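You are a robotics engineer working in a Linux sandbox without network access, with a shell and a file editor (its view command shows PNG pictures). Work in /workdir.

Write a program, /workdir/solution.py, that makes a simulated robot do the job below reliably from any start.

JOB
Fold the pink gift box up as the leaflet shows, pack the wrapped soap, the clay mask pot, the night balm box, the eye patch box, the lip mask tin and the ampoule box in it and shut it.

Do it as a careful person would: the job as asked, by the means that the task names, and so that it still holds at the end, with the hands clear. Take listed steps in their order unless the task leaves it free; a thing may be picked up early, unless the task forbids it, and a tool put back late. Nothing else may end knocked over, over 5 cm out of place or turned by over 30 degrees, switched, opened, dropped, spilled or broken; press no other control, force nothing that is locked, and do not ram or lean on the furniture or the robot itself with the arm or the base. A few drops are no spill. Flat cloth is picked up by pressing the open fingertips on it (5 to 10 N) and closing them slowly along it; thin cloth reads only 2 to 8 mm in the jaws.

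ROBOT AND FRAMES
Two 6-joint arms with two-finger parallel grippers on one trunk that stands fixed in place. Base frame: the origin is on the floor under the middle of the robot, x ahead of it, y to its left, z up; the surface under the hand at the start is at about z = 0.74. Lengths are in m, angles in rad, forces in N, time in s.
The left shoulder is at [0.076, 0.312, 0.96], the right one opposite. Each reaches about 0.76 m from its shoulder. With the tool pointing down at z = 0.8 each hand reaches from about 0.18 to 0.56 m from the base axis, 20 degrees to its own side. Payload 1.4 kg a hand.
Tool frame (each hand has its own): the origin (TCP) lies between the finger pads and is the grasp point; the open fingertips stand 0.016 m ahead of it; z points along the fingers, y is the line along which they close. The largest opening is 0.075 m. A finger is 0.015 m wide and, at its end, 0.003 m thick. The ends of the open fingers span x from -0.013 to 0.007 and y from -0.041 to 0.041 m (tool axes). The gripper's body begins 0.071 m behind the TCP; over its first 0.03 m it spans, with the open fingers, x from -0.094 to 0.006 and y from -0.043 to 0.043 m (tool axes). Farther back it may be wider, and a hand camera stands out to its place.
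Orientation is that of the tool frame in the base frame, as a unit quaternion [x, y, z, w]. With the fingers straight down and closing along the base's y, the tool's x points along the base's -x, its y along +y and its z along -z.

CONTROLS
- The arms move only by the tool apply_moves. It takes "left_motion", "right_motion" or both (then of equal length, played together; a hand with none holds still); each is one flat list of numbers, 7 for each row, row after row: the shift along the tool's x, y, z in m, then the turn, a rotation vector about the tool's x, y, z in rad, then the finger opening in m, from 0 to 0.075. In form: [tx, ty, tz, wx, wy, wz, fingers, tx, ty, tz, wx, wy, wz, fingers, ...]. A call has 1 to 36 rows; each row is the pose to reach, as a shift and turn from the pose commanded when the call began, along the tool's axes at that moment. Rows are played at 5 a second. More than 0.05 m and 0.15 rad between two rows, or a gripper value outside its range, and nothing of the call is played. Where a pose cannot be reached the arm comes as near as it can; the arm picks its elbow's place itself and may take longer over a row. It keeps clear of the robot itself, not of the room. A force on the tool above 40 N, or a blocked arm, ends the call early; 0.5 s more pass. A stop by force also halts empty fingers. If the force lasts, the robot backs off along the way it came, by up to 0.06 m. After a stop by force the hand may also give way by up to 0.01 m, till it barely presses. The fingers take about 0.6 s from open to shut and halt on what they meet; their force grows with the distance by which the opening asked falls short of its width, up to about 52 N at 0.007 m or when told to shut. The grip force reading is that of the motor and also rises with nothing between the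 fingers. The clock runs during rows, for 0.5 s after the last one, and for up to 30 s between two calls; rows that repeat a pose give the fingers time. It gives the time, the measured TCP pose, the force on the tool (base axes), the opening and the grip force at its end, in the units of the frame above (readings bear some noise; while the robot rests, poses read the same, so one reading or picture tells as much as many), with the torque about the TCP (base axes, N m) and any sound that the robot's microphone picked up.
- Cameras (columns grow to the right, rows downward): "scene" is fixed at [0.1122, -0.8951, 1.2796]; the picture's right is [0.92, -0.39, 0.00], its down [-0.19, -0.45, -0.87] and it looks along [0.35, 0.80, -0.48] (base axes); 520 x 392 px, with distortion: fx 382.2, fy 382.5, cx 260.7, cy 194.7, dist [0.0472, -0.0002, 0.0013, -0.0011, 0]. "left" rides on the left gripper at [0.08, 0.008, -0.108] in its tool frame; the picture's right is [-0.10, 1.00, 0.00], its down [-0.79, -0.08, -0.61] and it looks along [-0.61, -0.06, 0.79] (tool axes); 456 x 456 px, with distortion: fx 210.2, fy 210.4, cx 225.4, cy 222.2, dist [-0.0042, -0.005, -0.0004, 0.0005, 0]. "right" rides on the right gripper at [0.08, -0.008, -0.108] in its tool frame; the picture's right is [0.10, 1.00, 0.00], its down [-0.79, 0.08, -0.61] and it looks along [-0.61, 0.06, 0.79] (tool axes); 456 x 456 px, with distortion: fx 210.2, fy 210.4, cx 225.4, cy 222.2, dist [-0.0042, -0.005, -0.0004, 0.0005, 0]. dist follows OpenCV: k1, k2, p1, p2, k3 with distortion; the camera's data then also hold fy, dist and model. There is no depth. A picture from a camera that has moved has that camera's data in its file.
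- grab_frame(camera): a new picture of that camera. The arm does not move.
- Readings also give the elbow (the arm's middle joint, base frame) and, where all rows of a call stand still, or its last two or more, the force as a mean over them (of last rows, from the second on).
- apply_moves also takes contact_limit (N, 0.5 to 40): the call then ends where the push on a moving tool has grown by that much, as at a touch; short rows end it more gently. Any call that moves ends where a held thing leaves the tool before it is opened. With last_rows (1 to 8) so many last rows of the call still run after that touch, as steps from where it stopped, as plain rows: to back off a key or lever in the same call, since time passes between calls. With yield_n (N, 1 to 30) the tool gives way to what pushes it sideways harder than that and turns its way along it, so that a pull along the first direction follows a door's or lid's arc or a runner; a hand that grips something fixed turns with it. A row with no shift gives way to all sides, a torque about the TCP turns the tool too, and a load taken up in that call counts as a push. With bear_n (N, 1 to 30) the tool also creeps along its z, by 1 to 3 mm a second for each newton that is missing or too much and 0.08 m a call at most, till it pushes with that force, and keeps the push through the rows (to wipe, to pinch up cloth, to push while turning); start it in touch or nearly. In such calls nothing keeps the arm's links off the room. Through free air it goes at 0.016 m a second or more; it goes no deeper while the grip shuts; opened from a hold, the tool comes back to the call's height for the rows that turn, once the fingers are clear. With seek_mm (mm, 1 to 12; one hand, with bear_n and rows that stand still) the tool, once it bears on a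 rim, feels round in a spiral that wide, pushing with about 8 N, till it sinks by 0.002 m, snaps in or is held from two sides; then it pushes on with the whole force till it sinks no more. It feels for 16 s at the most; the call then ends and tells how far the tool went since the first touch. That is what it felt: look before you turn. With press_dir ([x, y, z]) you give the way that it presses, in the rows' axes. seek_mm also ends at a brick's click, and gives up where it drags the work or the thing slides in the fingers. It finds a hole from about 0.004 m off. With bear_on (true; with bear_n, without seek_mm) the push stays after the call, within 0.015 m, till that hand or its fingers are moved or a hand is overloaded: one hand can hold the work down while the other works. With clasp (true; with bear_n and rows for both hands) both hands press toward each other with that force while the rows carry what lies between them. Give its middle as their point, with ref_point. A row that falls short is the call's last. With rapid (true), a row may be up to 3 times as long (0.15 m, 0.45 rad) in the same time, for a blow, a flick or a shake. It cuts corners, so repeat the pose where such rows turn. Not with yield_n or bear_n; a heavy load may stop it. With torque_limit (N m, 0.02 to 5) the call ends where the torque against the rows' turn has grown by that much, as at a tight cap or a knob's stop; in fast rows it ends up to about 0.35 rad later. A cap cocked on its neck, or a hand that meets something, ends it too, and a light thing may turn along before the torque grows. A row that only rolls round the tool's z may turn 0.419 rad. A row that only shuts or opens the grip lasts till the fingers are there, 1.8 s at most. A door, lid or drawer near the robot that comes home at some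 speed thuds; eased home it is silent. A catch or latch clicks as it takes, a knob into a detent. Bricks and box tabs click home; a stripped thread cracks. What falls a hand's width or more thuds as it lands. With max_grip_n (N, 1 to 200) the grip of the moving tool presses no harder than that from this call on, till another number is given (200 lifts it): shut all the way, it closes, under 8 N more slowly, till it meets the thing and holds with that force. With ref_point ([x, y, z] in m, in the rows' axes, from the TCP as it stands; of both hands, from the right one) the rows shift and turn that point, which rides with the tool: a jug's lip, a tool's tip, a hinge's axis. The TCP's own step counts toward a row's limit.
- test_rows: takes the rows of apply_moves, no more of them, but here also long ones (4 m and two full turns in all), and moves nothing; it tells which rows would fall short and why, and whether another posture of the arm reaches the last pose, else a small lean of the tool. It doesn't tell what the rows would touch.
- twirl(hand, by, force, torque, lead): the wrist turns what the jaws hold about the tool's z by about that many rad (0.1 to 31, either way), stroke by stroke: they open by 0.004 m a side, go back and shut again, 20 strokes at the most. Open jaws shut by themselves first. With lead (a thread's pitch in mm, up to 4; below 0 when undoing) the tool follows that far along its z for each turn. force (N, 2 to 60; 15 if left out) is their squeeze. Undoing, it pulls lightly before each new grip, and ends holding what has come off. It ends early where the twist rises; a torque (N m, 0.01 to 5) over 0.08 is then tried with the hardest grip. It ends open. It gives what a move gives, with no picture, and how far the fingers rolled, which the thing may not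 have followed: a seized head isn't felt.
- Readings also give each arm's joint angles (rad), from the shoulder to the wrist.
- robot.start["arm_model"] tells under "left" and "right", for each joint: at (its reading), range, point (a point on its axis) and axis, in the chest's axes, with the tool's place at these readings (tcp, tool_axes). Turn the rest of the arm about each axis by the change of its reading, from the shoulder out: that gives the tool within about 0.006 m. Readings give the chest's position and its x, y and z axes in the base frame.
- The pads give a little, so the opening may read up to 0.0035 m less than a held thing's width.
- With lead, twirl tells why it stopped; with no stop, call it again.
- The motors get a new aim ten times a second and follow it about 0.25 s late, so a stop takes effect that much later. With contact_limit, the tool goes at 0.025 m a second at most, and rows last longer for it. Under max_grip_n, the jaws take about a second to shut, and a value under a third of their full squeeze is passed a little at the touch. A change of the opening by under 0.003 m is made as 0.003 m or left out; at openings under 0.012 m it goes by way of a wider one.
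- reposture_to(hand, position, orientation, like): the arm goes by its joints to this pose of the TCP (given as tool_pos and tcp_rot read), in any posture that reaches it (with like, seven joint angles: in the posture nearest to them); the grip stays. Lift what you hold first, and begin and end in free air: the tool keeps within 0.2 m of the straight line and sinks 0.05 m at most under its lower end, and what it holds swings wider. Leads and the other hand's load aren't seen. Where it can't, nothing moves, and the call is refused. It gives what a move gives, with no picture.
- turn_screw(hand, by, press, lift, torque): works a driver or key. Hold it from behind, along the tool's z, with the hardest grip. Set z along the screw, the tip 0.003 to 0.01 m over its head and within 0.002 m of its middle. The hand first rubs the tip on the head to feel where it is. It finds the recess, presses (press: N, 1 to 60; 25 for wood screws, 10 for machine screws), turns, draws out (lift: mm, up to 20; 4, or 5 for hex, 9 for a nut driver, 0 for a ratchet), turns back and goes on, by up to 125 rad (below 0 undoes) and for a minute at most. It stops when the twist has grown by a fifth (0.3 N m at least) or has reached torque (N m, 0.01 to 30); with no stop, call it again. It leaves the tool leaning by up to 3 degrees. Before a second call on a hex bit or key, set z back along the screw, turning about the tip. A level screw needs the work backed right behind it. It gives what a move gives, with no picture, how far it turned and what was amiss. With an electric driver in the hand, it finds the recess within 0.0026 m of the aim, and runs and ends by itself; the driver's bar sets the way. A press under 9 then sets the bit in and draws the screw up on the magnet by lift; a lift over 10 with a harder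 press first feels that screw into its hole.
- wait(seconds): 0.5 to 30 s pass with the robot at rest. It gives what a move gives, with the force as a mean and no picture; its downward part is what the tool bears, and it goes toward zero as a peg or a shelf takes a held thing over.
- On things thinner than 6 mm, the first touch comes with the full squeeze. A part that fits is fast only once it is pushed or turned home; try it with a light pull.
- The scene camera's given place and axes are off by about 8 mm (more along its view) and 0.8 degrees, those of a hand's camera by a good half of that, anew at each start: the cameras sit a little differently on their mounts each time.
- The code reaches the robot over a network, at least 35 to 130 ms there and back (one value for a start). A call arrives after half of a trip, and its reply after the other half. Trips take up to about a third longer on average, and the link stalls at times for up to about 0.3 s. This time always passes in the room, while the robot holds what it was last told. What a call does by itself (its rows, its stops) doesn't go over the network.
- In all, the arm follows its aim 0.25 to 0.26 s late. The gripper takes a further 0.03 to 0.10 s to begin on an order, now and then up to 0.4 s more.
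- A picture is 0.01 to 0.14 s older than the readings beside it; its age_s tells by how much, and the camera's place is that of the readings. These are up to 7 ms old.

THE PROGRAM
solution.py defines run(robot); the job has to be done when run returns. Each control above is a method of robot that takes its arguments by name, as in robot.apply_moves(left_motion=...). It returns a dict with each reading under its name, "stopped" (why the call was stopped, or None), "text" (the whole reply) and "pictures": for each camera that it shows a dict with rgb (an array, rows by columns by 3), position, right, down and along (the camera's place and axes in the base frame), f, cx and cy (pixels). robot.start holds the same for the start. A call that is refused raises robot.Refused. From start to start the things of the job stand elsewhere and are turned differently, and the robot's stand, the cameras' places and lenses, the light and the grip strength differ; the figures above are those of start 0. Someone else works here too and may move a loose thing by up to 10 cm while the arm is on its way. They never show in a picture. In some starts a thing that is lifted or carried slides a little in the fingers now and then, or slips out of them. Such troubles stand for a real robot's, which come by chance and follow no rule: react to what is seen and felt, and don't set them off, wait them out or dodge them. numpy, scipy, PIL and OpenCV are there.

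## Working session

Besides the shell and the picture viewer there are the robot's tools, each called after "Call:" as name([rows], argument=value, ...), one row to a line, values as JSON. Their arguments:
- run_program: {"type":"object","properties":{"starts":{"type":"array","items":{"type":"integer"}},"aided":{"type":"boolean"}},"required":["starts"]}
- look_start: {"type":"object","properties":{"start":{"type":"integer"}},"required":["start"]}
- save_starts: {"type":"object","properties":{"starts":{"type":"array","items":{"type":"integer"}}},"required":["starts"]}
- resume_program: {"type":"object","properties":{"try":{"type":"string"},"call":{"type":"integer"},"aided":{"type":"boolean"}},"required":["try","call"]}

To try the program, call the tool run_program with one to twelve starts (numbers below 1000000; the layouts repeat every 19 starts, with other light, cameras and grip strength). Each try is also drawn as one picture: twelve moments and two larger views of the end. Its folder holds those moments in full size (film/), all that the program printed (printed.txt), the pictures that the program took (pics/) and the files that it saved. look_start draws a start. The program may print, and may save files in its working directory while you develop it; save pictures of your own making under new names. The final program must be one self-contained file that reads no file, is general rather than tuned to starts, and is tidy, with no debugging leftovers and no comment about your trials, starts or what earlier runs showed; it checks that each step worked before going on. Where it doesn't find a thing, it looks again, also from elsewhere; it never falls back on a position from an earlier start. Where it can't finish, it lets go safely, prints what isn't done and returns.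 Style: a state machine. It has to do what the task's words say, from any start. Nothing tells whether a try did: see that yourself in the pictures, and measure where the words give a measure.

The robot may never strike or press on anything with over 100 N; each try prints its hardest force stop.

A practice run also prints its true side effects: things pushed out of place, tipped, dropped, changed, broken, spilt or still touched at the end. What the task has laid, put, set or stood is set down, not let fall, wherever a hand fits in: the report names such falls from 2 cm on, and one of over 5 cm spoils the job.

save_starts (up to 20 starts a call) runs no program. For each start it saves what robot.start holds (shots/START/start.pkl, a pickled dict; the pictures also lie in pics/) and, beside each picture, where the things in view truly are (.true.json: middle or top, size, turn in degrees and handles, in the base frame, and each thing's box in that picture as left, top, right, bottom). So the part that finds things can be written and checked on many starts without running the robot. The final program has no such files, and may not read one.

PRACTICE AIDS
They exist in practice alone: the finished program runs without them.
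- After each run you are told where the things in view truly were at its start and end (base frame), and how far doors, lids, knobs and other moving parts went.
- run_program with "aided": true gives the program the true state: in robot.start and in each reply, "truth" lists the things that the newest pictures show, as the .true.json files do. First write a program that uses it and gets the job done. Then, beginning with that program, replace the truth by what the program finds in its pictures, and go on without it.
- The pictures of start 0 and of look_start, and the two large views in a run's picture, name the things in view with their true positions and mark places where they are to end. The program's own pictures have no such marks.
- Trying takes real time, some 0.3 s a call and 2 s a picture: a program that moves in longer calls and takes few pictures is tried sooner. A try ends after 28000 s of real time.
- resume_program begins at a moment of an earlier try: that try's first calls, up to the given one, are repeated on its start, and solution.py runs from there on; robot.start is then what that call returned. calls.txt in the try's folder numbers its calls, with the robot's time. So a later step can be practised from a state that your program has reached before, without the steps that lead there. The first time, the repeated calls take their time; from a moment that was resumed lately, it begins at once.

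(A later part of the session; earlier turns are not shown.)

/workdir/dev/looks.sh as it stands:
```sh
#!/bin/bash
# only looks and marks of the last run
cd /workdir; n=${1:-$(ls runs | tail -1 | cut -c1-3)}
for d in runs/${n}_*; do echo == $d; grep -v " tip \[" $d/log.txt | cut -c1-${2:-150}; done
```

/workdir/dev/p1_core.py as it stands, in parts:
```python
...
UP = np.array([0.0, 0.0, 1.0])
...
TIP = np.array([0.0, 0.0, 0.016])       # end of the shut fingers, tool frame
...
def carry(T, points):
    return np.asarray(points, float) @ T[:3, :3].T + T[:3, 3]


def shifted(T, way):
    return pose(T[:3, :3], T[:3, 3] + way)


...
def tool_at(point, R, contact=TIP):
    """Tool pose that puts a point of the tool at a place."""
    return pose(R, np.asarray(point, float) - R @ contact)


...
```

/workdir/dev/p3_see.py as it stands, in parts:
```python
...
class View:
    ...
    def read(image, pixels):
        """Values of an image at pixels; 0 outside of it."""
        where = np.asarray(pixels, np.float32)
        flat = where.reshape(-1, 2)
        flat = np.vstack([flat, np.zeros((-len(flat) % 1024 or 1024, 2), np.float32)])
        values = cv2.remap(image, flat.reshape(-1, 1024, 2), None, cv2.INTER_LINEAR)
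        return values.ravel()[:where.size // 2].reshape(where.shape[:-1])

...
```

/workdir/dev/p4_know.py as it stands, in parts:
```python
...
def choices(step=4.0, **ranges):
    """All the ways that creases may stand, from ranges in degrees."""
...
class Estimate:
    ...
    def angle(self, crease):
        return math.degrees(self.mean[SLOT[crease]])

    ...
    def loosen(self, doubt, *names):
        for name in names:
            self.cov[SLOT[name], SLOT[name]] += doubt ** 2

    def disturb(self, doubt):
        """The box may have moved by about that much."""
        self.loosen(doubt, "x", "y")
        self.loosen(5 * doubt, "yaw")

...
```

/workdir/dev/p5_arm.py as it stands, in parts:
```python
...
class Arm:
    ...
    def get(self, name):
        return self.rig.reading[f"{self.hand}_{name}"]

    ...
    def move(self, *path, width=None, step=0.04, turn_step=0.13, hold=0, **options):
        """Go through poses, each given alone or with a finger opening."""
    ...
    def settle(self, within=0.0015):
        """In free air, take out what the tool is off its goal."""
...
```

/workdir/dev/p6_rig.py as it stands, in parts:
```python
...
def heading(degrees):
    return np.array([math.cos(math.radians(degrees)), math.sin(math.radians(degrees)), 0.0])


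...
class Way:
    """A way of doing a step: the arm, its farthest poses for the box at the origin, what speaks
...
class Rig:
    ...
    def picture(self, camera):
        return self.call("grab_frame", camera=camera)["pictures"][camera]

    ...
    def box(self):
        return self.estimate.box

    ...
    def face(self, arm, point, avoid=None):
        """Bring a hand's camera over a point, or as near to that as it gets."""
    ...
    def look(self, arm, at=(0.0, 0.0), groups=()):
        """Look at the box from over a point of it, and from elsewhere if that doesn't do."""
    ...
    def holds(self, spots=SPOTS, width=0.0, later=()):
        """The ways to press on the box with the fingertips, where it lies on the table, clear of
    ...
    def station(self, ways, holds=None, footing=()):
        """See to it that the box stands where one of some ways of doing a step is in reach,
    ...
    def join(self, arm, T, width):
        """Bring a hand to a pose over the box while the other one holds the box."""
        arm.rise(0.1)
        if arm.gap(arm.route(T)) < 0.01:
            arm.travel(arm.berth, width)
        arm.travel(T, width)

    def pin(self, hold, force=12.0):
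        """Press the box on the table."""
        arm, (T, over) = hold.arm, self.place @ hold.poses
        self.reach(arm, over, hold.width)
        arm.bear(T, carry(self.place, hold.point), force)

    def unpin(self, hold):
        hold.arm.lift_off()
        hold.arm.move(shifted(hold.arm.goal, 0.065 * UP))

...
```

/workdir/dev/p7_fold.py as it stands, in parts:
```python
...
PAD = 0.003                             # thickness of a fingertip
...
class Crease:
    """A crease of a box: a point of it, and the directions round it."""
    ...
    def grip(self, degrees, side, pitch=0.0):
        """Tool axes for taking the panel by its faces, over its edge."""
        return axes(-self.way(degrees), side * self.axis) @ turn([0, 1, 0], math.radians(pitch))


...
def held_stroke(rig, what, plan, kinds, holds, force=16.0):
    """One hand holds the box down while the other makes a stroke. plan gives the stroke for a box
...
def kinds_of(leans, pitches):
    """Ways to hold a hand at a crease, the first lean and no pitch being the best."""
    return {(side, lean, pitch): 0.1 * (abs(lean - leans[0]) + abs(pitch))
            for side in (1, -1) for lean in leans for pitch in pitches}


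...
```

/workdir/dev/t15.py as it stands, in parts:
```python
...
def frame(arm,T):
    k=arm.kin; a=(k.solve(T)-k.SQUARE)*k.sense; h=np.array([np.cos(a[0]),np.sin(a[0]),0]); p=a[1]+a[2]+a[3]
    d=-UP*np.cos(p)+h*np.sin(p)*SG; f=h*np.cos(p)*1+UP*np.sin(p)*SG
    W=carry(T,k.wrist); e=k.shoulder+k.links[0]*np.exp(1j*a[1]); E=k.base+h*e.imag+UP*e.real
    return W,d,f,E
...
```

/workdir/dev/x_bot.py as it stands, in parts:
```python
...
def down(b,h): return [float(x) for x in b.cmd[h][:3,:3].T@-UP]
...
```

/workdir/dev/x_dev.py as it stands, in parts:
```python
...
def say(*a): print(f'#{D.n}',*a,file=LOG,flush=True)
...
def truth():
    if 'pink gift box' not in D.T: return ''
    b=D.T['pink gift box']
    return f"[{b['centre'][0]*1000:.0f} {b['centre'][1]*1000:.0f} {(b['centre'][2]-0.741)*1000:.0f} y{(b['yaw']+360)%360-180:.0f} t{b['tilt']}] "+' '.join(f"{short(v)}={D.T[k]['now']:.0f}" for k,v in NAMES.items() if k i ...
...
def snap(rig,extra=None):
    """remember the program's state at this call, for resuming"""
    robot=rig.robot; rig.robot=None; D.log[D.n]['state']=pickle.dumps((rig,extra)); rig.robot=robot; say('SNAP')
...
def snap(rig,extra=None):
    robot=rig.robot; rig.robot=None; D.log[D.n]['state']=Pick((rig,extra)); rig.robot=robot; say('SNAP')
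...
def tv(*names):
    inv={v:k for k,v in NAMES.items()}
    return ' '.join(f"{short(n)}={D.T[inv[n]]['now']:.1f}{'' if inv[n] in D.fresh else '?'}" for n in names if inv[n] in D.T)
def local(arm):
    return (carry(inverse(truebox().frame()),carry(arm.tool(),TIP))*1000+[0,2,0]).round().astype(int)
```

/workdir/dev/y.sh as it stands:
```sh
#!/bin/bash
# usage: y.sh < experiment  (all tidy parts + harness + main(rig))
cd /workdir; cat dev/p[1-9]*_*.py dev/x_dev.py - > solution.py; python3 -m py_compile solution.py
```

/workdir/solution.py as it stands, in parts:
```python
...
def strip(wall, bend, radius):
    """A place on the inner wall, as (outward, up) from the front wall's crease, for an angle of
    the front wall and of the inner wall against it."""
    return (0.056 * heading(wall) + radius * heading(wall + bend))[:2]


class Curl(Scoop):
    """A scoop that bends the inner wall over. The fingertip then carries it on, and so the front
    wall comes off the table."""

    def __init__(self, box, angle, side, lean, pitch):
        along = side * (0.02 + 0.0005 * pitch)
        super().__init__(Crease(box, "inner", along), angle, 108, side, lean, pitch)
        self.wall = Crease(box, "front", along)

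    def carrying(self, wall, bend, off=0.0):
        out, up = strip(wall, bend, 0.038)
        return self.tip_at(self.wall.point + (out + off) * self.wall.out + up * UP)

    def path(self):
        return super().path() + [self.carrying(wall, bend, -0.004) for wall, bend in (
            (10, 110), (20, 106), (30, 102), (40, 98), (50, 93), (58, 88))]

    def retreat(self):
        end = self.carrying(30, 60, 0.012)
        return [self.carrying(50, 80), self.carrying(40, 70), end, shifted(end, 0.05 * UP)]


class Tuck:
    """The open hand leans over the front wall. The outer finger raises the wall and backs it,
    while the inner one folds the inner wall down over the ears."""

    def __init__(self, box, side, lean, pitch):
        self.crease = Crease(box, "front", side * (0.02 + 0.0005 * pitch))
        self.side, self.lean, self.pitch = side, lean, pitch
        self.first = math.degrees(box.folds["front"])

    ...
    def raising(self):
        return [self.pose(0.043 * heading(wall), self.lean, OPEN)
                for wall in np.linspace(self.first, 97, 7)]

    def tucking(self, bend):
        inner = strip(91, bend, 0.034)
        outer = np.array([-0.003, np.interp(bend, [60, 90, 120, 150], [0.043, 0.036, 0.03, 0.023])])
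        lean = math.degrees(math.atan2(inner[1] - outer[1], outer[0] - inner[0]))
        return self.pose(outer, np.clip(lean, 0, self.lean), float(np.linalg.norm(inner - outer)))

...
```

View /workdir/runs/043_start5/film.png

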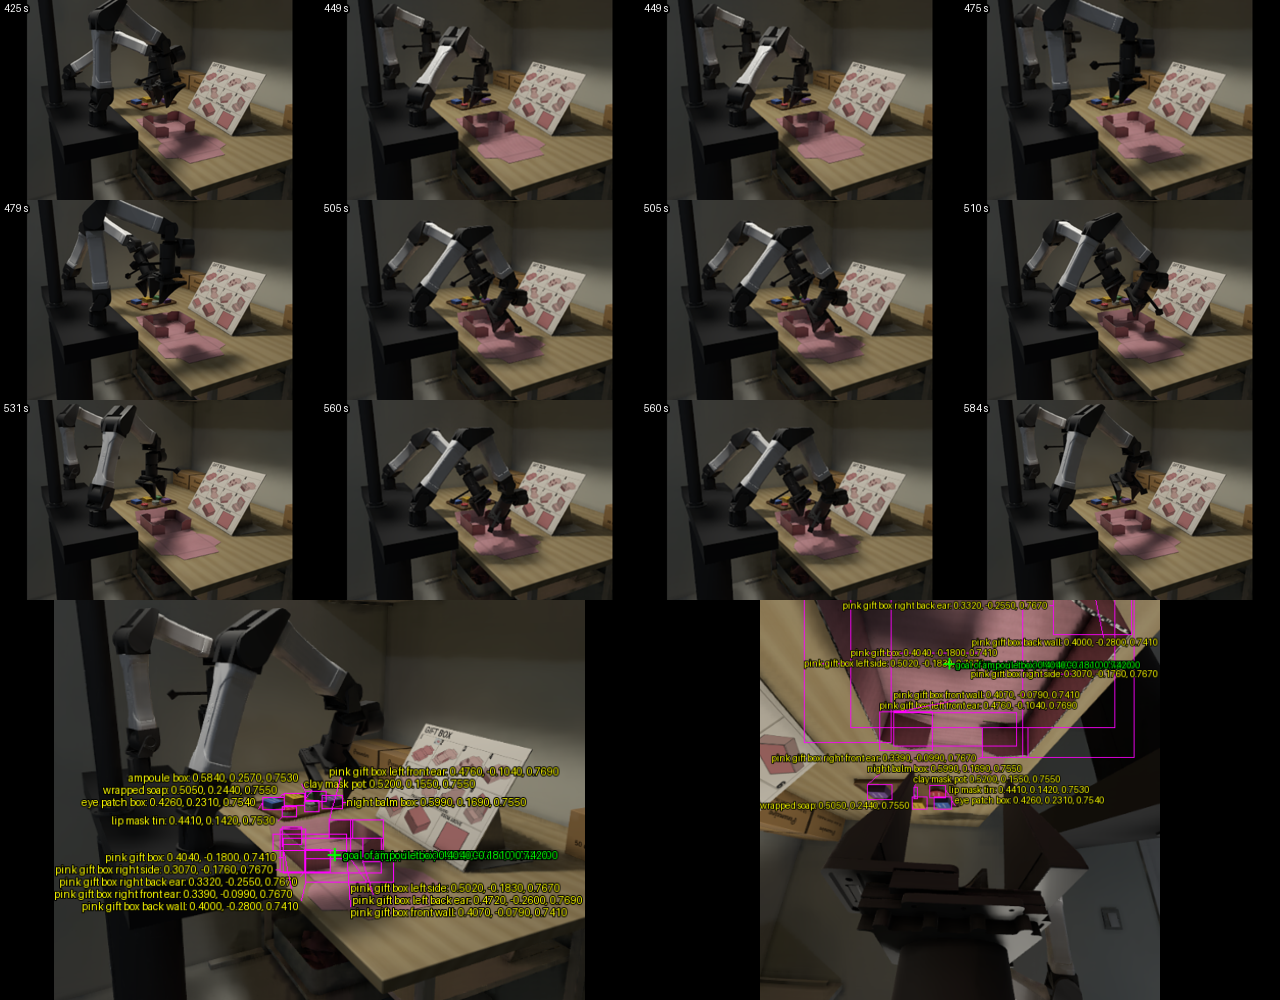

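View /workdir/runs/043_start5/pics/372_left.png

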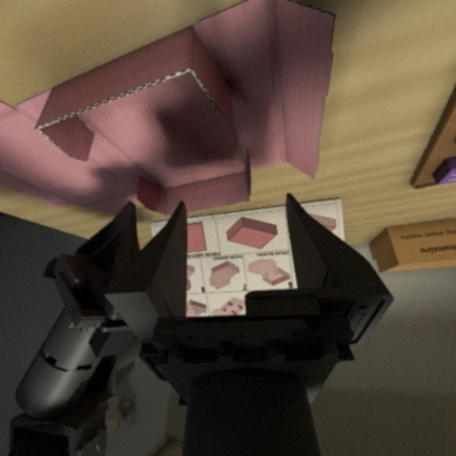

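```bash
cd /workdir
python3 - <<'E'
s=open('dev/p8_wall.py').read()
a=s.index('class Curl(Scoop)'); b=s.index('class Tuck:')
s=s[:a]+'''class Carry:
    """The shut fingers lean under the inner wall and push it up and in: the front wall rises till
    the sides stop it, and then the inner wall bends over."""

    def __init__(self, box, side, lean, pitch):
        self.crease = Crease(box, "front", side * (0.012 + 0.0005 * pitch))
        self.axes = self.crease.grip(90 - lean, side, pitch)
        self.wall = math.degrees(box.folds["front"])
        self.bend = math.degrees(box.folds["top"] + box.folds["inner"])

    def pose(self, wall, bend, off=0.0):
        out, up = strip(wall, bend, 0.026) + (PAD + off) * heading(wall + bend - 90)[:2]
        return tool_at(self.crease.point + out * self.crease.out + max(up, 0.009) * UP, self.axes)

    def approach(self):
        near = self.pose(self.wall, self.bend, 0.008)
        back = shifted(near, 0.022 * self.crease.out)
        return [shifted(back, 0.08 * UP), back, near]

    def path(self):
        return [self.pose(wall, np.interp(wall, [self.wall, 91], [self.bend, 70]), -0.004)
                for wall in np.linspace(self.wall, 91, 10)] + [
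                    self.pose(94, bend, -0.004) for bend in (85, 100, 115, 130)]

    def retreat(self):
        end = self.pose(50, 60, 0.012)
        return [self.pose(91, 100), self.pose(75, 80), end, shifted(end, 0.06 * UP)]

    def poses(self):
        return self.approach()[:2] + self.path()[::-4] + self.retreat()[-1:]

    def stroke(self, arm):
        over, *down = self.approach()
        arm.rig.join(arm, over, 0.0)
        arm.move(down[0], step=0.025, hold=1)
        arm.settle()
        arm.move(down[1], *self.path(), step=0.012, hold=8)
        arm.move(*self.retreat(), step=0.015)


'''+s[b:]
open('dev/p8_wall.py','w').write(s)
E
dev/y.sh <<'E'
RESUME=('043_start5',325)
def main(rig,extra):
    def show(arm): say('S',local(arm),f"w {arm.get('gripper_width')*1000:.0f} g {arm.get('grip_force'):.0f}",np.round(arm.get('force')),tv('front','top','inner','near','far','near front ear','far front ear'),truth().split(']')[0])
    def cstroke(S,arm):
        over,*down=S.approach(); rig.join(arm,over,0.0); arm.move(down[0],step=0.025,hold=1); arm.settle(); show(arm)
        P=[down[1]]+S.path()
        for k in range(0,len(P),2): arm.move(*P[k:k+2],step=0.012); show(arm)
        arm.move(hold=6); show(arm)
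        arm.move(*S.retreat(),step=0.015); show(arm)
    Carry.stroke=cstroke
    arm=held_stroke(rig,'inner',Carry,kinds_of((35,),(0,12,-12,24,-24)),rig.holds([('floor',-0.055)]))
    rig.estimate.disturb(0.01); rig.estimate.loosen(0.1,'top')
    rig.look(arm,(0,0.08),[choices(6,front=(0,70),inner=(30,95))])
    snap(rig,1)
    def stroke(S,arm):
        R=S.approach(); rig.join(arm,*R[0]); arm.move(R[1],step=0.02,hold=1); arm.settle(0.002); show(arm)
        for r in S.raising()[1::2]+S.raising()[-1:]: arm.move(r,step=0.012); show(arm)
        for d in (60,80,100,115,130,145,160,170,180):
            arm.move(S.tucking(d),step=0.008,max_grip_n=30); show(arm)
        arm.move(width=0,hold=3); show(arm)
        snap(rig,1)
        for k in range(3):
            arm.move(shifted(arm.goal,-0.004*UP),hold=1); show(arm)
        arm.move(width=0.03,hold=2,max_grip_n=200); show(arm)
        arm.move(shifted(arm.goal,0.06*UP)); show(arm)
    Tuck.stroke=stroke
    held_stroke(rig,'front',Tuck,kinds_of((45,),(0,12,-12,24,-24)),rig.holds([('floor',-0.055)]))
    rig.face(rig.right,carry(rig.box.frame(),[0,0.05,0])); rig.picture('right'); snap(rig,1)
E
```

```text
(no output)
```

Call:
resume_program(try="043_start5", call=325, aided=true)

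```text
start 5: the program ran to its end; ended at 618 s after 74 calls; force stops 0; side effects: none; picture: runs/044_start5/film.png
truly, at the start (base frame, m): pink gift box middle [0.446, -0.199, 0.741], turned 176.0 degrees; wrapped soap middle [0.505, 0.244, 0.755], turned -86.0 degrees; pink gift box inside top [0.446, -0.2, 0.742], turned 176.0 degrees; clay mask pot middle [0.52, 0.155, 0.755], turned -69.0 degrees; night balm box middle [0.599, 0.169, 0.755], turned -87.0 degrees; eye patch box middle [0.426, 0.231, 0.754], turned -77.0 degrees; lip mask tin middle [0.441, 0.142, 0.753], turned -90.0 degrees; ampoule box middle [0.584, 0.257, 0.753], turned -78.0 degrees; pink gift box right front ear middle [0.332, -0.089, 0.741], turned to -0.0 degrees (shut 90.0, open 0.0); pink gift box right side middle [0.324, -0.19, 0.741], turned to 0.0 degrees (shut 90.0, open 0.0); goods tray middle [0.512, 0.2, 0.747], turned -81.0 degrees; pink gift box inner wall middle [0.458, -0.042, 0.741], turned to -0.0 degrees (shut 90.0, open 0.0); pink gift box wall top middle [0.456, -0.07, 0.741], turned to -0.0 degrees (shut 90.0, open 0.0); pink gift box front wall middle [0.453, -0.099, 0.741], turned to -0.0 degrees (shut 90.0, open 0.0); pink gift box right back ear middle [0.317, -0.29, 0.741], turned to 0.0 degrees (shut 90.0, open 0.0); pink gift box back wall middle [0.438, -0.299, 0.741], turned to -0.0 degrees (shut 90.0, open 0.0)
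truly, at the end (base frame, m): pink gift box middle [0.404, -0.179, 0.741], turned 178.0 degrees; wrapped soap middle [0.505, 0.244, 0.755], turned -86.0 degrees; pink gift box inside top [0.404, -0.18, 0.742], turned 178.0 degrees; clay mask pot middle [0.52, 0.155, 0.755], turned -69.0 degrees; night balm box middle [0.599, 0.169, 0.755], turned -87.0 degrees; eye patch box middle [0.426, 0.231, 0.754], turned -77.0 degrees; lip mask tin middle [0.441, 0.142, 0.753], turned -90.0 degrees; ampoule box middle [0.584, 0.257, 0.753], turned -78.0 degrees; pink gift box left side middle [0.502, -0.182, 0.767], turned to 85.4 degrees (shut 90.0, open 0.0); pink gift box right side middle [0.308, -0.176, 0.767], turned to 89.2 degrees (shut 90.0, open 0.0); pink gift box left back ear middle [0.473, -0.259, 0.769], turned to 78.3 degrees (shut 90.0, open 0.0); pink gift box right back ear middle [0.333, -0.254, 0.767], turned to 78.9 degrees (shut 90.0, open 0.0); pink gift box left front ear middle [0.476, -0.102, 0.769], turned to 77.9 degrees (shut 90.0, open 0.0); pink gift box right front ear middle [0.339, -0.099, 0.767], turned to 77.9 degrees (shut 90.0, open 0.0); pink gift box back wall middle [0.401, -0.279, 0.741], turned to 0.0 degrees (shut 90.0, open 0.0); pink gift box front wall middle [0.407, -0.078, 0.741], turned to 0.1 degrees (shut 90.0, open 0.0)
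truly, parts that move: pink gift box right front ear turns from 90 (shut) to 0 (open) degrees: -0 at the start, -0 to 78 on the way, 77.9 at the end; pink gift box right side turns from 90 (shut) to 0 (open) degrees: 0 at the start, 0 to 89.7 on the way, 89.2 at the end; pink gift box inner wall turns from 90 (shut) to 0 (open) degrees: -0 at the start, -0 to 97.5 on the way, 39.4 at the end; pink gift box wall top turns from 90 (shut) to 0 (open) degrees: -0 at the start, -3.4 to 7.1 on the way, -1.6 at the end; pink gift box front wall turns from 90 (shut) to 0 (open) degrees: -0 at the start, -0 to 10.2 on the way, 0.1 at the end; pink gift box right back ear turns from 90 (shut) to 0 (open) degrees: 0 at the start, 0 to 78.9 on the way, 78.9 at the end; pink gift box back wall turns from 90 (shut) to 0 (open) degrees: -0 at the start, -0 to -0 on the way, 0 at the end; pink gift box left front ear turns from 90 (shut) to 0 (open) degrees: 77.9 at the start, 77.9 to 77.9 on the way, 77.9 at the end
```

```bash
cd /workdir; dev/looks.sh 044 190
```

```text
== runs/044_start5
#335 S [-13 181  14] w 0 g 38 [-2.  2.  2.] front=0.0 top=-0.5 inner=52.8 near=89.2 far=85.5 nfe=78.0? ffe=77.9? [405 -207 0 y-2 t0
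#336 S [-12 146  22] w 0 g 38 [-5.  4.  2.] front=1.1 top=1.8 inner=60.8 near=89.2 far=85.5? nfe=78.0 ffe=77.9? [405 -207 0 y-2 t0
#337 S [-13 136  38] w 0 g 38 [ 2.  1. -4.] front=10.2 top=4.0 inner=70.5 near=89.2? far=85.5? nfe=78.0 ffe=77.9 [405 -207 0 y-2 t0
#338 S [-13 114  60] w 0 g 37 [-3.  2. -1.] front=5.5 top=7.1 inner=97.5 near=89.2? far=85.5? nfe=78.0 ffe=77.9 [405 -207 0 y-2 t0
#339 S [-12  87  72] w 0 g 37 [-6.  6.  1.] front=0.1 top=0.3 inner=52.9 near=89.2? far=85.5? nfe=78.0 ffe=77.9 [405 -207 0 y-2 t0
#340 S [-12  61  70] w 0 g 38 [-7.  6.  1.] front=0.1 top=0.3 inner=52.9 near=89.2? far=85.5? nfe=78.0 ffe=77.9 [405 -207 0 y-2 t0
#341 S [-13  47  57] w 0 g 38 [-7.  7.  1.] front=0.1 top=0.3 inner=52.9 near=89.2? far=85.5? nfe=78.0 ffe=77.9 [405 -207 0 y-2 t0
#342 S [-16  50  44] w 0 g 38 [-1.  0.  2.] front=0.1 top=0.3 inner=52.9 near=89.2? far=85.5? nfe=78.0 ffe=77.9 [405 -207 0 y-2 t0
#343 S [-15  55  38] w 0 g 37 [ 1. -1.  2.] front=0.1 top=0.3 inner=52.9 near=89.2? far=85.5? nfe=78.0 ffe=77.9 [405 -207 0 y-2 t0
#344 S [-15  54  38] w 0 g 38 [ 0. -1.  1.] front=0.1 top=0.3 inner=52.9 near=89.2? far=85.5? nfe=78.0 ffe=77.9 [405 -207 0 y-2 t0
#345 S [-10 117 127] w 0 g 38 [ 1. -1. -3.] front=0.1? top=0.3 inner=52.9 near=89.2 far=85.5 nfe=78.0 ffe=77.9? [405 -207 0 y-2 t0
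#350 LOOK good True 0.49 at 0.402 -0.210 -2 err [-2.8 -0.8 -0. ] near 89/89 far 89/86 top -6/0 inner 55/53 nfe 78/78? ffe 80/78 nbe 78/79 fbe 78/78 1.3s
#350 SNAP
#366 LOOK good True 0.46 at 0.408 -0.184 -2 err [ 4.5 -3.   0.2] near 90/89 far 88/85 top -6/0 inner 55/52 nfe 78/78 ffe 80/78 nbe 78/79 fbe 78/78? 0.3s
#373 S [ -3 120  39] w 75 g 0 [-1.  1.  4.] front=0.3 top=-3.4 inner=22.6 near=89.2? far=85.4? nfe=78.0 ffe=77.9 [404 -179 0 y-2 t0
#374 S [-2 85 44] w 75 g 0 [-3.  3.  1.] front=0.1 top=-1.6 inner=39.4 near=89.2? far=85.4? nfe=78.0 ffe=77.9 [404 -179 0 y-2 t0
#375 S [-2 73 58] w 75 g 0 [ 1.  1. -4.] front=0.1 top=-1.6 inner=39.4 near=89.2? far=85.4? nfe=78.0 ffe=77.9 [404 -179 0 y-2 t0
#376 S [-2 51 72] w 75 g 0 [-2.  3.  0.] front=0.1 top=-1.6 inner=39.4 near=89.2? far=85.4? nfe=78.0 ffe=77.9 [404 -179 0 y-2 t0
#377 S [-2 39 74] w 75 g 0 [-4.  4.  2.] front=0.1 top=-1.6 inner=39.4? near=89.2 far=85.4? nfe=78.0 ffe=77.9 [404 -179 0 y-2 t0
#378 S [-2 56 58] w 45 g 0 [-3.  2.  2.] front=0.1 top=-1.6 inner=39.4 near=89.2? far=85.4? nfe=78.0 ffe=77.9 [404 -179 0 y-2 t0
#379 S [ 1 47 58] w 40 g 0 [-5.  3.  2.] front=0.1 top=-1.6 inner=39.4 near=89.2? far=85.4? nfe=78.0 ffe=77.9 [404 -179 0 y-2 t0
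#380 S [-1 50 46] w 34 g 0 [-5.  5.  2.] front=0.1 top=-1.6 inner=39.4 near=89.2? far=85.4? nfe=78.0 ffe=77.9 [404 -179 0 y-2 t0
#381 S [-1 51 41] w 30 g 0 [-4.  5.  2.] front=0.1 top=-1.6 inner=39.4 near=89.2? far=85.4? nfe=78.0 ffe=77.9 [404 -179 0 y-2 t0
#382 S [-1 54 35] w 24 g 0 [-4.  6.  0.] front=0.1 top=-1.6 inner=39.4 near=89.2? far=85.4? nfe=78.0 ffe=77.9 [404 -179 0 y-2 t0
#383 S [-1 57 29] w 18 g 0 [-2.  2.  1.] front=0.1 top=-1.6 inner=39.4 near=89.2? far=85.4? nfe=78.0 ffe=77.9 [404 -179 0 y-2 t0
#384 S [-3 63 23] w 10 g 0 [-0.  0. -1.] front=0.1 top=-1.6 inner=39.4 near=89.2? far=85.4? nfe=78.0 ffe=77.9 [404 -179 0 y-2 t0
#385 S [ 1 58 27] w 4 g 0 [-5.  7.  0.] front=0.1 top=-1.6 inner=39.4 near=89.2? far=85.4? nfe=78.0 ffe=77.9 [404 -179 0 y-2 t0
#386 S [-1 64 26] w 4 g 0 [-5.  7.  1.] front=0.1 top=-1.6 inner=39.4 near=89.2? far=85.4? nfe=78.0 ffe=77.9 [404 -179 0 y-2 t0
#387 S [-1 64 26] w 0 g 30 [-5.  6.  1.] front=0.1 top=-1.6 inner=39.4 near=89.2? far=85.4? nfe=78.0 ffe=77.9 [404 -179 0 y-2 t0
#387 SNAP
#388 S [-5 69 18] w 0 g 29 [ 4. -4. -1.] front=0.1 top=-1.6 inner=39.4 near=89.2? far=85.4? nfe=78.0 ffe=77.9 [404 -179 0 y-2 t0
#389 S [-4 68 17] w 0 g 29 [-2.  1.  2.] front=0.1 top=-1.6 inner=39.4 near=89.2? far=85.4? nfe=78.0 ffe=77.9 [404 -179 0 y-2 t0
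#390 S [-4 66 15] w 0 g 30 [-1.  0.  2.] front=0.1 top=-1.6 inner=39.4 near=89.2? far=85.4? nfe=78.0 ffe=77.9 [404 -179 0 y-2 t0
#391 S [-3 65 14] w 30 g 0 [-5.  8.  0.] front=0.1 top=-1.6 inner=39.4 near=89.2? far=85.4? nfe=78.0 ffe=77.9 [404 -179 0 y-2 t0
#392 S [ 2 61 69] w 30 g 0 [ 1.  0. -2.] front=0.1 top=-1.6 inner=39.4 near=89.2? far=85.4? nfe=77.9 ffe=77.9 [404 -179 0 y-2 t0
#399 SNAP
```

```bash
cd /workdir
python3 - <<'E'
s=open('dev/p8_wall.py').read()
a=s.index('class Carry:'); b=s.index('class Tuck:')
s=s[:a]+'''class Hoist:
    """The pad of one finger takes the inner wall's edge up and in: the front wall rises till the
    sides stop it, and then the inner wall bends over."""
    WIDTH = 0.04

    def __init__(self, box, side, lean, pitch):
        self.crease = Crease(box, "front", side * (0.012 + 0.0005 * pitch))
        self.side, self.axes = side, self.crease.grip(90 - lean, side, pitch)
        self.wall = math.degrees(box.folds["front"])
        self.bend = math.degrees(box.folds["top"] + box.folds["inner"])
        self.depth = min(strip(self.wall, self.bend, 0.051)[1] - 0.003, 0.016)

    def pose(self, wall, bend, push=0.0):
        way = heading(max(wall + bend, 90))[:2]
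        depth = np.interp(wall + bend, [self.wall + self.bend, self.wall + self.bend + 50],
                          [self.depth, 0.015])
        out, up = strip(wall, bend, 0.051) - depth * way + push * way[::-1] * [-1, 1]
        return tool_at(self.crease.point + out * self.crease.out + up * UP, self.axes,
                       [0.0015, -self.side * self.WIDTH / 2, TIP[2]])

    def approach(self):
        return [shifted(self.pose(self.wall, self.bend, -0.012), z * UP) for z in (0.075, 0.006, 0.0)]

    def path(self):
        walls = np.linspace(self.wall, 91, 16)
        bends = np.interp(walls, [self.wall, self.wall + 10, 91],
                          [self.bend, self.bend + 28, min(self.bend + 40, 80)])
        pushes = np.interp(walls + bends, [40, 80], [0.014, 0.006])
        return [*map(self.pose, walls, bends, pushes),
                *[self.pose(92, bend, 0.004) for bend in np.linspace(bends[-1], 135, 8)[1:]]]

    def retreat(self):
        end = self.pose(50, 62, -0.008)
        return [self.pose(90, 105), self.pose(75, 85), end, shifted(end, 0.04 * UP)]

    def poses(self):
        return self.approach()[::2] + self.path()[::-5] + self.retreat()[-1:]

    def stroke(self, arm):
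        over, near, down = self.approach()
        arm.rig.join(arm, over, self.WIDTH)
        arm.move(near, step=0.025, hold=1)
        arm.settle()
        arm.move(down, self.path()[0], step=0.01, hold=1)
        arm.move(*self.path(), hold=8)
        arm.move(*self.retreat(), step=0.015)


'''+s[b:]
open('dev/p8_wall.py','w').write(s)
E
dev/y.sh <<'E'
RESUME=('042_start5',307)
def main(rig,extra):
    def show(arm): say('S',local(arm),f"w {arm.get('gripper_width')*1000:.0f} g {arm.get('grip_force'):.0f}",np.round(arm.get('force')),tv('front','top','inner','near','far','near front ear','far front ear'),truth().split(']')[0][1:])
    def cstroke(S,arm):
        over,near,down=S.approach(); rig.join(arm,over,S.WIDTH); arm.move(near,step=0.025,hold=1); arm.settle(); arm.move(down,S.path()[0],step=0.01,hold=1); show(arm)
        P=S.path()
        for k in range(0,len(P),3): arm.move(*P[k:k+3]); show(arm)
        arm.move(hold=6); show(arm)
        arm.move(*S.retreat(),step=0.015); show(arm)
    Hoist.stroke=cstroke
    arm=held_stroke(rig,'inner',Hoist,kinds_of((15,),(0,12,-12,24,-24)),rig.holds([('floor',-0.055)]))
    rig.estimate.disturb(0.01); rig.estimate.loosen(0.1,'top')
    rig.look(arm,(0,0.08),[choices(6,front=(0,70),inner=(10,95))])
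    snap(rig,1)
    if rig.estimate.angle('front')<20: return
    def stroke(S,arm):
        R=S.approach(); rig.join(arm,*R[0]); arm.move(R[1],step=0.02,hold=1); arm.settle(0.002); show(arm)
        for r in S.raising()[1::2]+S.raising()[-1:]: arm.move(r,step=0.012); show(arm)
        for d in (60,80,100,115,130,145,160,170,180):
            arm.move(S.tucking(d),step=0.008,max_grip_n=30); show(arm)
        arm.move(width=0,hold=3); show(arm)
        snap(rig,1)
        for k in range(3):
            arm.move(shifted(arm.goal,-0.004*UP),hold=1); show(arm)
        arm.move(width=0.03,hold=2,max_grip_n=200); show(arm)
        arm.move(shifted(arm.goal,0.06*UP)); show(arm)
    Tuck.stroke=stroke
    held_stroke(rig,'front',Tuck,kinds_of((45,),(0,12,-12,24,-24)),rig.holds([('floor',-0.055)]))
    rig.face(rig.right,carry(rig.box.frame(),[0,0.05,0])); rig.picture('right'); snap(rig,1)
E
```

```text
(no output)
```

Call:
resume_program(try="042_start5", call=307, aided=true)

```text
start 5: the program ran to its end; ended at 588 s after 77 calls; force stops 0; side effects: gift box front is still touched; gift box roll is still touched; gift box inner is still touched; picture: runs/045_start5/film.png
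truly, at the start (base frame, m): pink gift box middle [0.446, -0.199, 0.741], turned 176.0 degrees; wrapped soap middle [0.505, 0.244, 0.755], turned -86.0 degrees; pink gift box inside top [0.446, -0.2, 0.742], turned 176.0 degrees; clay mask pot middle [0.52, 0.155, 0.755], turned -69.0 degrees; night balm box middle [0.599, 0.169, 0.755], turned -87.0 degrees; eye patch box middle [0.426, 0.231, 0.754], turned -77.0 degrees; lip mask tin middle [0.441, 0.142, 0.753], turned -90.0 degrees; ampoule box middle [0.584, 0.257, 0.753], turned -78.0 degrees; pink gift box right front ear middle [0.332, -0.089, 0.741], turned to -0.0 degrees (shut 90.0, open 0.0); pink gift box right side middle [0.324, -0.19, 0.741], turned to 0.0 degrees (shut 90.0, open 0.0); goods tray middle [0.512, 0.2, 0.747], turned -81.0 degrees; pink gift box inner wall middle [0.458, -0.042, 0.741], turned to -0.0 degrees (shut 90.0, open 0.0); pink gift box wall top middle [0.456, -0.07, 0.741], turned to -0.0 degrees (shut 90.0, open 0.0); pink gift box front wall middle [0.453, -0.099, 0.741], turned to -0.0 degrees (shut 90.0, open 0.0); pink gift box right back ear middle [0.317, -0.29, 0.741], turned to 0.0 degrees (shut 90.0, open 0.0); pink gift box back wall middle [0.438, -0.299, 0.741], turned to -0.0 degrees (shut 90.0, open 0.0)
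truly, at the end (base frame, m): pink gift box middle [0.256, 0.327, 0.915], turned -179.0 degrees; wrapped soap middle [0.505, 0.244, 0.755], turned -86.0 degrees; pink gift box inside top [0.257, 0.325, 0.915], turned -179.0 degrees; clay mask pot middle [0.52, 0.155, 0.755], turned -69.0 degrees; night balm box middle [0.599, 0.169, 0.755], turned -87.0 degrees; eye patch box middle [0.426, 0.231, 0.754], turned -77.0 degrees; lip mask tin middle [0.441, 0.142, 0.753], turned -90.0 degrees; ampoule box middle [0.584, 0.257, 0.753], turned -78.0 degrees; pink gift box inner wall middle [0.276, 0.381, 0.962], turned to 125.8 degrees (shut 90.0, open 0.0); pink gift box front wall middle [0.269, 0.402, 0.945], turned to 82.8 degrees (shut 90.0, open 0.0); pink gift box right front ear middle [0.207, 0.396, 0.971], turned to 89.4 degrees (shut 90.0, open 0.0); pink gift box left front ear middle [0.329, 0.397, 0.918], turned to 89.3 degrees (shut 90.0, open 0.0); pink gift box right side middle [0.179, 0.323, 0.977], turned to 90.3 degrees (shut 90.0, open 0.0); pink gift box left side middle [0.355, 0.326, 0.9], turned to 90.2 degrees (shut 90.0, open 0.0); pink gift box right back ear middle [0.202, 0.246, 0.958], turned to 79.0 degrees (shut 90.0, open 0.0); pink gift box left back ear middle [0.328, 0.248, 0.903], turned to 78.6 degrees (shut 90.0, open 0.0)
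truly, parts that move: pink gift box right front ear turns from 90 (shut) to 0 (open) degrees: -0 at the start, -0 to 114.2 on the way, 89.4 at the end; pink gift box right side turns from 90 (shut) to 0 (open) degrees: 0 at the start, 0 to 90.3 on the way, 90.3 at the end; pink gift box inner wall turns from 90 (shut) to 0 (open) degrees: -0 at the start, -0 to 125.8 on the way, 125.8 at the end; pink gift box wall top turns from 90 (shut) to 0 (open) degrees: -0 at the start, -7.5 to 25.1 on the way, -4.9 at the end; pink gift box front wall turns from 90 (shut) to 0 (open) degrees: -0 at the start, -0 to 99.9 on the way, 82.8 at the end; pink gift box right back ear turns from 90 (shut) to 0 (open) degrees: 0 at the start, 0 to 79 on the way, 79 at the end; pink gift box back wall turns from 90 (shut) to 0 (open) degrees: -0 at the start, -2.1 to 10.8 on the way, -2.1 at the end; pink gift box left front ear turns from 90 (shut) to 0 (open) degrees: 77.9 at the start, 77.9 to 131.4 on the way, 89.3 at the end
```

```bash
cd /workdir; dev/looks.sh 045 190
```

```text
== runs/045_start5
#318 S [  4 166   9] w 41 g 2 [-6. 12. 14.] front=0.1 top=0.3 inner=14.4 near=89.7? far=85.5 nfe=78.0? ffe=77.9 405 -207 0 y-2 t0
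#319 S [  8 144  36] w 40 g 2 [-1.  5. -0.] front=-0.0 top=10.5 inner=37.0 near=89.7? far=85.5? nfe=78.0 ffe=77.9 405 -207 0 y-2 t0
#320 S [ 11 114  66] w 40 g 1 [-3.  6. -0.] front=23.0 top=13.4 inner=42.5 near=89.7? far=85.5? nfe=78.1 ffe=77.9 405 -207 0 y-2 t0
#321 S [12 84 85] w 40 g 1 [-4.  9.  3.] front=48.2 top=13.9 inner=47.7 near=89.7? far=85.5? nfe=81.4 ffe=80.5 405 -207 0 y-2 t0
#322 S [13 52 91] w 40 g 0 [-6.  7.  2.] front=74.1 top=12.4 inner=46.3 near=89.7? far=85.5? nfe=86.5 ffe=86.0 405 -207 0 y-2 t0
#323 S [12 27 85] w 40 g 0 [-6. 10.  2.] front=92.1 top=13.3 inner=47.5 near=89.7? far=85.5? nfe=102.0 ffe=100.0 405 -207 0 y-2 t0
#324 S [12 17 74] w 40 g 0 [-6.  8. 11.] front=99.5 top=15.5 inner=54.9 near=89.7? far=75.7 nfe=102.0? ffe=124.6 405 -207 0 y-2 t0
#325 S [12 19 67] w 40 g 0 [-5.  6. 28.] front=99.8 top=21.2 inner=50.7 near=89.7? far=76.6 nfe=102.0? ffe=127.2 405 -207 0 y-2 t0
#326 S [13 23 60] w 40 g 0 [-7.  5. 29.] front=99.9 top=23.0 inner=50.1 near=89.7? far=77.2 nfe=102.0? ffe=128.9 405 -207 0 y-2 t0
#327 S [13 22 60] w 40 g 0 [-7.  6. 28.] front=99.9 top=25.1 inner=49.9 near=89.7? far=78.0 nfe=102.0? ffe=131.4 405 -207 0 y-2 t0
#328 S [ 13  81 122] w 40 g 0 [ 0. -0. -3.] front=55.4 top=10.8 inner=28.1 near=89.7? far=77.9 nfe=102.0? ffe=80.0 405 -207 0 y-2 t0
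#333 LOOK BAD True 0.42 at 0.403 -0.206 -2 err [-1.5  2.8 -0.4] near 90/90? far 88/78 front 57/55 top 1/11 inner 34/28 nfe 79/80 ffe 80/80? nbe 78/79 fbe 78/78 1.4s
#333 SNAP
#348 LOOK BAD True 0.44 at 0.407 -0.185 -1 err [ 3.8 -3.6 -0.4] near 89/78 far 79/78 front 55/54 top 11/11 inner 29/28 nfe 79/80 ffe 80/79 nbe 78/79? fbe 78/78 0.2s
#358 S [ -6 100  54] w 75 g 0 [-4.  3.  3.] front=53.5 top=10.7 inner=28.0 near=78.2? far=77.9? nfe=79.5 ffe=79.3 403 -179 0 y-1 t0
#359 S [-5 67 69] w 75 g 0 [-4.  4.  2.] front=66.5 top=10.7 inner=27.9 near=78.2? far=77.9? nfe=83.5 ffe=83.3 403 -179 0 y-1 t0
#360 S [-5 58 71] w 75 g 0 [-4.  6.  1.] front=79.0 top=10.7 inner=27.9 near=78.2? far=77.9? nfe=86.9 ffe=86.8 403 -179 0 y-1 t0
#361 S [-5 50 72] w 75 g 0 [-4.  6.  3.] front=91.4 top=10.3 inner=27.8 near=78.2? far=77.9? nfe=94.9 ffe=94.6 403 -179 0 y-1 t0
#362 S [-5 47 69] w 75 g 0 [-4.  9.  3.] front=95.1 top=10.3 inner=27.8 near=78.2? far=77.9? nfe=114.2 ffe=112.7 403 -179 0 y-1 t0
#363 S [-4 56 66] w 64 g 27 [-4.  8. 14.] front=89.9 top=-3.8 inner=46.5 near=78.2? far=77.9? nfe=90.8 ffe=91.3 403 -180 0 y-1 t0
#364 S [-4 56 60] w 60 g 26 [-4. 10. 20.] front=85.1 top=-3.2 inner=63.2 near=78.2? far=77.9? nfe=88.4 ffe=88.3 403 -180 0 y-1 t0
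#365 S [-4 62 49] w 53 g 27 [-6. 11. 12.] front=72.7 top=1.8 inner=89.8 near=78.2? far=77.9? nfe=86.6 ffe=88.3 403 -180 0 y-1 t0
#366 S [-4 59 47] w 52 g 27 [-5. 10. 13.] front=77.5 top=0.3 inner=92.5 near=78.2? far=77.9? nfe=93.9 ffe=95.7 403 -180 0 y-1 t0
#367 S [-3 57 45] w 52 g 26 [-4.  7. 15.] front=80.5 top=0.3 inner=93.4 near=78.2? far=77.9? nfe=98.6 ffe=100.5 403 -180 0 y-1 t0
#368 S [-3 58 43] w 52 g 28 [-6.  7. 19.] front=81.3 top=0.1 inner=94.4 near=78.2? far=77.9? nfe=100.0 ffe=101.9 403 -180 0 y-1 t0
#369 S [-1 61 38] w 49 g 30 [-5.  6. 12.] front=80.0 top=1.2 inner=105.4 near=78.2? far=77.9? nfe=93.5 ffe=97.3 403 -180 0 y-1 t0
#370 S [-1 64 36] w 49 g 30 [-6.  5. 10.] front=79.1 top=5.4 inner=106.9 near=78.2? far=77.9? nfe=88.7 ffe=88.7 403 -180 0 y-1 t0
#371 S [-1 64 36] w 49 g 29 [-5.  5. 10.] front=79.1 top=5.5 inner=107.0 near=78.2? far=77.9? nfe=88.7 ffe=88.7 403 -180 0 y-1 t0
#372 S [-1 64 36] w 49 g 29 [-6.  6. 10.] front=79.1 top=5.5 inner=107.2 near=78.2? far=77.9? nfe=88.7 ffe=88.7 403 -180 0 y-1 t0
#372 SNAP
#373 S [-1 64 34] w 49 g 29 [-2.  1. 15.] front=79.2 top=5.5 inner=107.7 near=78.2? far=77.9? nfe=88.7 ffe=88.7 403 -180 0 y-1 t0
#374 S [-1 63 27] w 46 g 28 [-6.  4.  8.] front=82.1 top=2.1 inner=119.1 near=78.2? far=77.9? nfe=89.2 ffe=89.2 403 -180 0 y-1 t0
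#375 S [-1 62 25] w 45 g 30 [-8.  5. 12.] front=82.6 top=1.7 inner=120.4 near=78.2? far=77.9? nfe=89.3 ffe=89.3 403 -180 0 y-1 t0
#376 S [-1 62 24] w 44 g 47 [-3. -1.  9.] front=83.4 top=-0.4 inner=123.2 near=78.2? far=77.9? nfe=89.3 ffe=89.3 403 -180 0 y-1 t0
#377 S [ 0 54 58] w 45 g 50 [  2.  -7. -14.] front=79.9 top=-7.5 inner=124.8 near=78.2? far=77.9? nfe=89.2 ffe=89.1 398 -171 14 y-1 t11
#384 SNAP
```

```bash
cd /workdir
python3 - <<'E'
s=open('dev/p8_wall.py').read()
s=s.replace('''    """The pad of one finger takes the inner wall's edge up and in: the front wall rises till the
    sides stop it, and then the inner wall bends over."""''','''    """The pad of one finger takes the inner wall's edge up and in, and so raises the front wall."""''')
a=s.index('    def path(self):\n        walls'); b=s.index('    def poses(self):\n        return self.approach()[::2] + self.path()[::-5]')
s=s[:a]+'''    def path(self):
        walls = np.linspace(self.wall, 74, 14)
        bends = np.interp(walls, [self.wall, self.wall + 10, 74],
                          [self.bend, self.bend + 28, min(self.bend + 40, 80)])
        return list(map(self.pose, walls, bends, np.interp(walls + bends, [40, 80], [0.014, 0.006])))

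    def retreat(self):
        end = self.pose(38, self.bend + 10, -0.008)
        return [self.pose(58, self.bend + 25), end, shifted(end, 0.04 * UP)]

'''+s[b:]
a=s.index('class Tuck:')
s=s[:a]+'''class Tuck:
    """The hand leans over the front wall from outside. Its inner finger pushes the wall upright
    and folds the inner wall down over the ears, while the outer finger comes to back the wall."""

    def __init__(self, box, side, lean, pitch):
        self.crease = Crease(box, "front", side * (0.012 + 0.0005 * pitch))
        self.side, self.lean, self.pitch = side, lean, pitch
        self.wall = math.degrees(box.folds["front"])
        self.bend = math.degrees(box.folds["top"] + box.folds["inner"])

    def pose(self, wall, bend, off=0.0):
        inner = strip(wall, bend, 0.03) + (0.002 + off) * heading(wall + bend - 90)[:2]
        outer = [-0.001, np.interp(bend, [60, 90, 120, 150], [0.04, 0.035, 0.03, 0.025])]
        way = outer - strip(90, max(bend, 60), 0.03)
        lean = np.clip(math.degrees(math.atan2(-way[1], abs(way[0]))), 0, self.lean)
        width = max(way[0], 0) / math.cos(math.radians(lean))
        point = self.crease.point + inner[0] * self.crease.out + inner[1] * UP
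        return tool_at(point, self.crease.grip(90 - lean, self.side, self.pitch),
                       [0.0015, self.side * width / 2, TIP[2]]), width

    def approach(self):
        T, width = self.pose(self.wall, self.bend, 0.014)
        return [(shifted(T, z * UP), width) for z in (0.05, 0.0)]

    def raising(self):
        return [self.pose(wall, np.interp(wall, [self.wall, 90], [self.bend, 60]))
                for wall in np.linspace(self.wall, 90, 8)]

    def tucking(self):
        return [self.pose(90, bend) for bend in np.arange(70, 181, 10)]

    def poses(self):
        return [T for T, _ in self.approach() + self.raising()[::7] + self.tucking()[::-5]] + [
            shifted(self.tucking()[-1][0], 0.06 * UP)]
'''
open('dev/p8_wall.py','w').write(s)
E
cat > /tmp/e.py <<'E'
RESUME=('042_start5',307)
def main(rig,extra):
    def show(arm): say('S',local(arm),f"w {arm.get('gripper_width')*1000:.0f} g {arm.get('grip_force'):.0f}",np.round(arm.get('force')),tv('front','top','inner','near','far','near front ear','far front ear'))
    if extra!=2:
        arm=held_stroke(rig,'inner',Hoist,kinds_of((15,),(0,12,-12,24,-24)),rig.holds([('floor',-0.055)]))
        rig.estimate.disturb(0.01); rig.estimate.loosen(0.1,'top')
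        rig.look(arm,(0,0.08),[choices(6,front=(0,70),inner=(10,60))])
        if rig.estimate.angle('front')<20: return
    way,hold=rig.station([Way(arm,Tuck(rig.model,*k).poses(),c,kind=k) for k,c in kinds_of((45,),(0,12,-12,24,-24)).items() for arm in rig.arms.values()],rig.holds([('floor',-0.055)]),[[0,0,0]])
    if extra!=2: snap(rig,2)
    rig.pin(hold,16); arm=way.arm; S=Tuck(rig.box,*way.kind); say(way.kind)
    R=S.approach(); rig.join(arm,*R[0]); arm.move(R[1],step=0.02,hold=1); arm.settle(0.002); show(arm)
    arm.move(*S.raising()[:4]); show(arm); arm.move(*S.raising()[4:]); show(arm)
    for r in S.tucking(): arm.move(r,step=0.008,max_grip_n=30); show(arm)
    arm.move(width=0,hold=3); show(arm)
    snap(rig,3)
    for k in range(3):
        arm.move(shifted(arm.goal,-0.004*UP),hold=1); show(arm)
    arm.move(width=arm.get('gripper_width')+0.03,hold=2,max_grip_n=200); show(arm)
    arm.move(shifted(arm.goal,0.06*UP)); show(arm)
    rig.unpin(hold)
    rig.face(rig.right,carry(rig.box.frame(),[0,0.05,0])); rig.picture('right'); snap(rig,1)
E
dev/y.sh < /tmp/e.py
```

```text
(no output)
```

Call:
resume_program(try="042_start5", call=307, aided=true)

```text
start 5: the program ran to its end; ended at 549 s after 51 calls; force stops 0; side effects: gift box inner is still touched; picture: runs/046_start5/film.png
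truly, at the start (base frame, m): pink gift box middle [0.446, -0.199, 0.741], turned 176.0 degrees; wrapped soap middle [0.505, 0.244, 0.755], turned -86.0 degrees; pink gift box inside top [0.446, -0.2, 0.742], turned 176.0 degrees; clay mask pot middle [0.52, 0.155, 0.755], turned -69.0 degrees; night balm box middle [0.599, 0.169, 0.755], turned -87.0 degrees; eye patch box middle [0.426, 0.231, 0.754], turned -77.0 degrees; lip mask tin middle [0.441, 0.142, 0.753], turned -90.0 degrees; ampoule box middle [0.584, 0.257, 0.753], turned -78.0 degrees; pink gift box right front ear middle [0.332, -0.089, 0.741], turned to -0.0 degrees (shut 90.0, open 0.0); pink gift box right side middle [0.324, -0.19, 0.741], turned to 0.0 degrees (shut 90.0, open 0.0); goods tray middle [0.512, 0.2, 0.747], turned -81.0 degrees; pink gift box inner wall middle [0.458, -0.042, 0.741], turned to -0.0 degrees (shut 90.0, open 0.0); pink gift box wall top middle [0.456, -0.07, 0.741], turned to -0.0 degrees (shut 90.0, open 0.0); pink gift box front wall middle [0.453, -0.099, 0.741], turned to -0.0 degrees (shut 90.0, open 0.0); pink gift box right back ear middle [0.317, -0.29, 0.741], turned to 0.0 degrees (shut 90.0, open 0.0); pink gift box back wall middle [0.438, -0.299, 0.741], turned to -0.0 degrees (shut 90.0, open 0.0)
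truly, at the end (base frame, m): pink gift box middle [0.405, -0.212, 0.741], turned 178.0 degrees; wrapped soap middle [0.505, 0.244, 0.755], turned -86.0 degrees; pink gift box inside top [0.405, -0.213, 0.742], turned 178.0 degrees; night balm box middle [0.599, 0.169, 0.755], turned -87.0 degrees; eye patch box middle [0.426, 0.231, 0.754], turned -77.0 degrees; lip mask tin middle [0.441, 0.142, 0.753], turned -90.0 degrees; pink gift box inner wall middle [0.407, -0.149, 0.821], turned to 25.6 degrees (shut 90.0, open 0.0); pink gift box wall top middle [0.407, -0.138, 0.795], turned to 0.8 degrees (shut 90.0, open 0.0); pink gift box front wall middle [0.407, -0.137, 0.767], turned to 90.6 degrees (shut 90.0, open 0.0); pink gift box right front ear middle [0.33, -0.139, 0.775], turned to 93.3 degrees (shut 90.0, open 0.0); pink gift box left front ear middle [0.485, -0.144, 0.776], turned to 94.1 degrees (shut 90.0, open 0.0); pink gift box right side middle [0.3, -0.209, 0.766], turned to 71.2 degrees (shut 90.0, open 0.0); pink gift box left side middle [0.51, -0.215, 0.765], turned to 68.4 degrees (shut 90.0, open 0.0); pink gift box right back ear middle [0.324, -0.287, 0.774], turned to 78.8 degrees (shut 90.0, open 0.0); pink gift box left back ear middle [0.483, -0.292, 0.775], turned to 78.3 degrees (shut 90.0, open 0.0); pink gift box back wall middle [0.402, -0.312, 0.741], turned to -0.0 degrees (shut 90.0, open 0.0)
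truly, parts that move: pink gift box right front ear turns from 90 (shut) to 0 (open) degrees: -0 at the start, -0 to 157.9 on the way, 93.3 at the end; pink gift box right side turns from 90 (shut) to 0 (open) degrees: 0 at the start, 0 to 89.7 on the way, 71.2 at the end; pink gift box inner wall turns from 90 (shut) to 0 (open) degrees: -0 at the start, -0 to 50.5 on the way, 25.6 at the end; pink gift box wall top turns from 90 (shut) to 0 (open) degrees: -0 at the start, -0 to 12.2 on the way, 0.8 at the end; pink gift box front wall turns from 90 (shut) to 0 (open) degrees: -0 at the start, -0 to 131.4 on the way, 90.6 at the end; pink gift box right back ear turns from 90 (shut) to 0 (open) degrees: 0 at the start, 0 to 78.9 on the way, 78.8 at the end; pink gift box back wall turns from 90 (shut) to 0 (open) degrees: -0 at the start, -0 to -0 on the way, -0 at the end; pink gift box left front ear turns from 90 (shut) to 0 (open) degrees: 77.9 at the start, 77.9 to 157.4 on the way, 94.1 at the end
```

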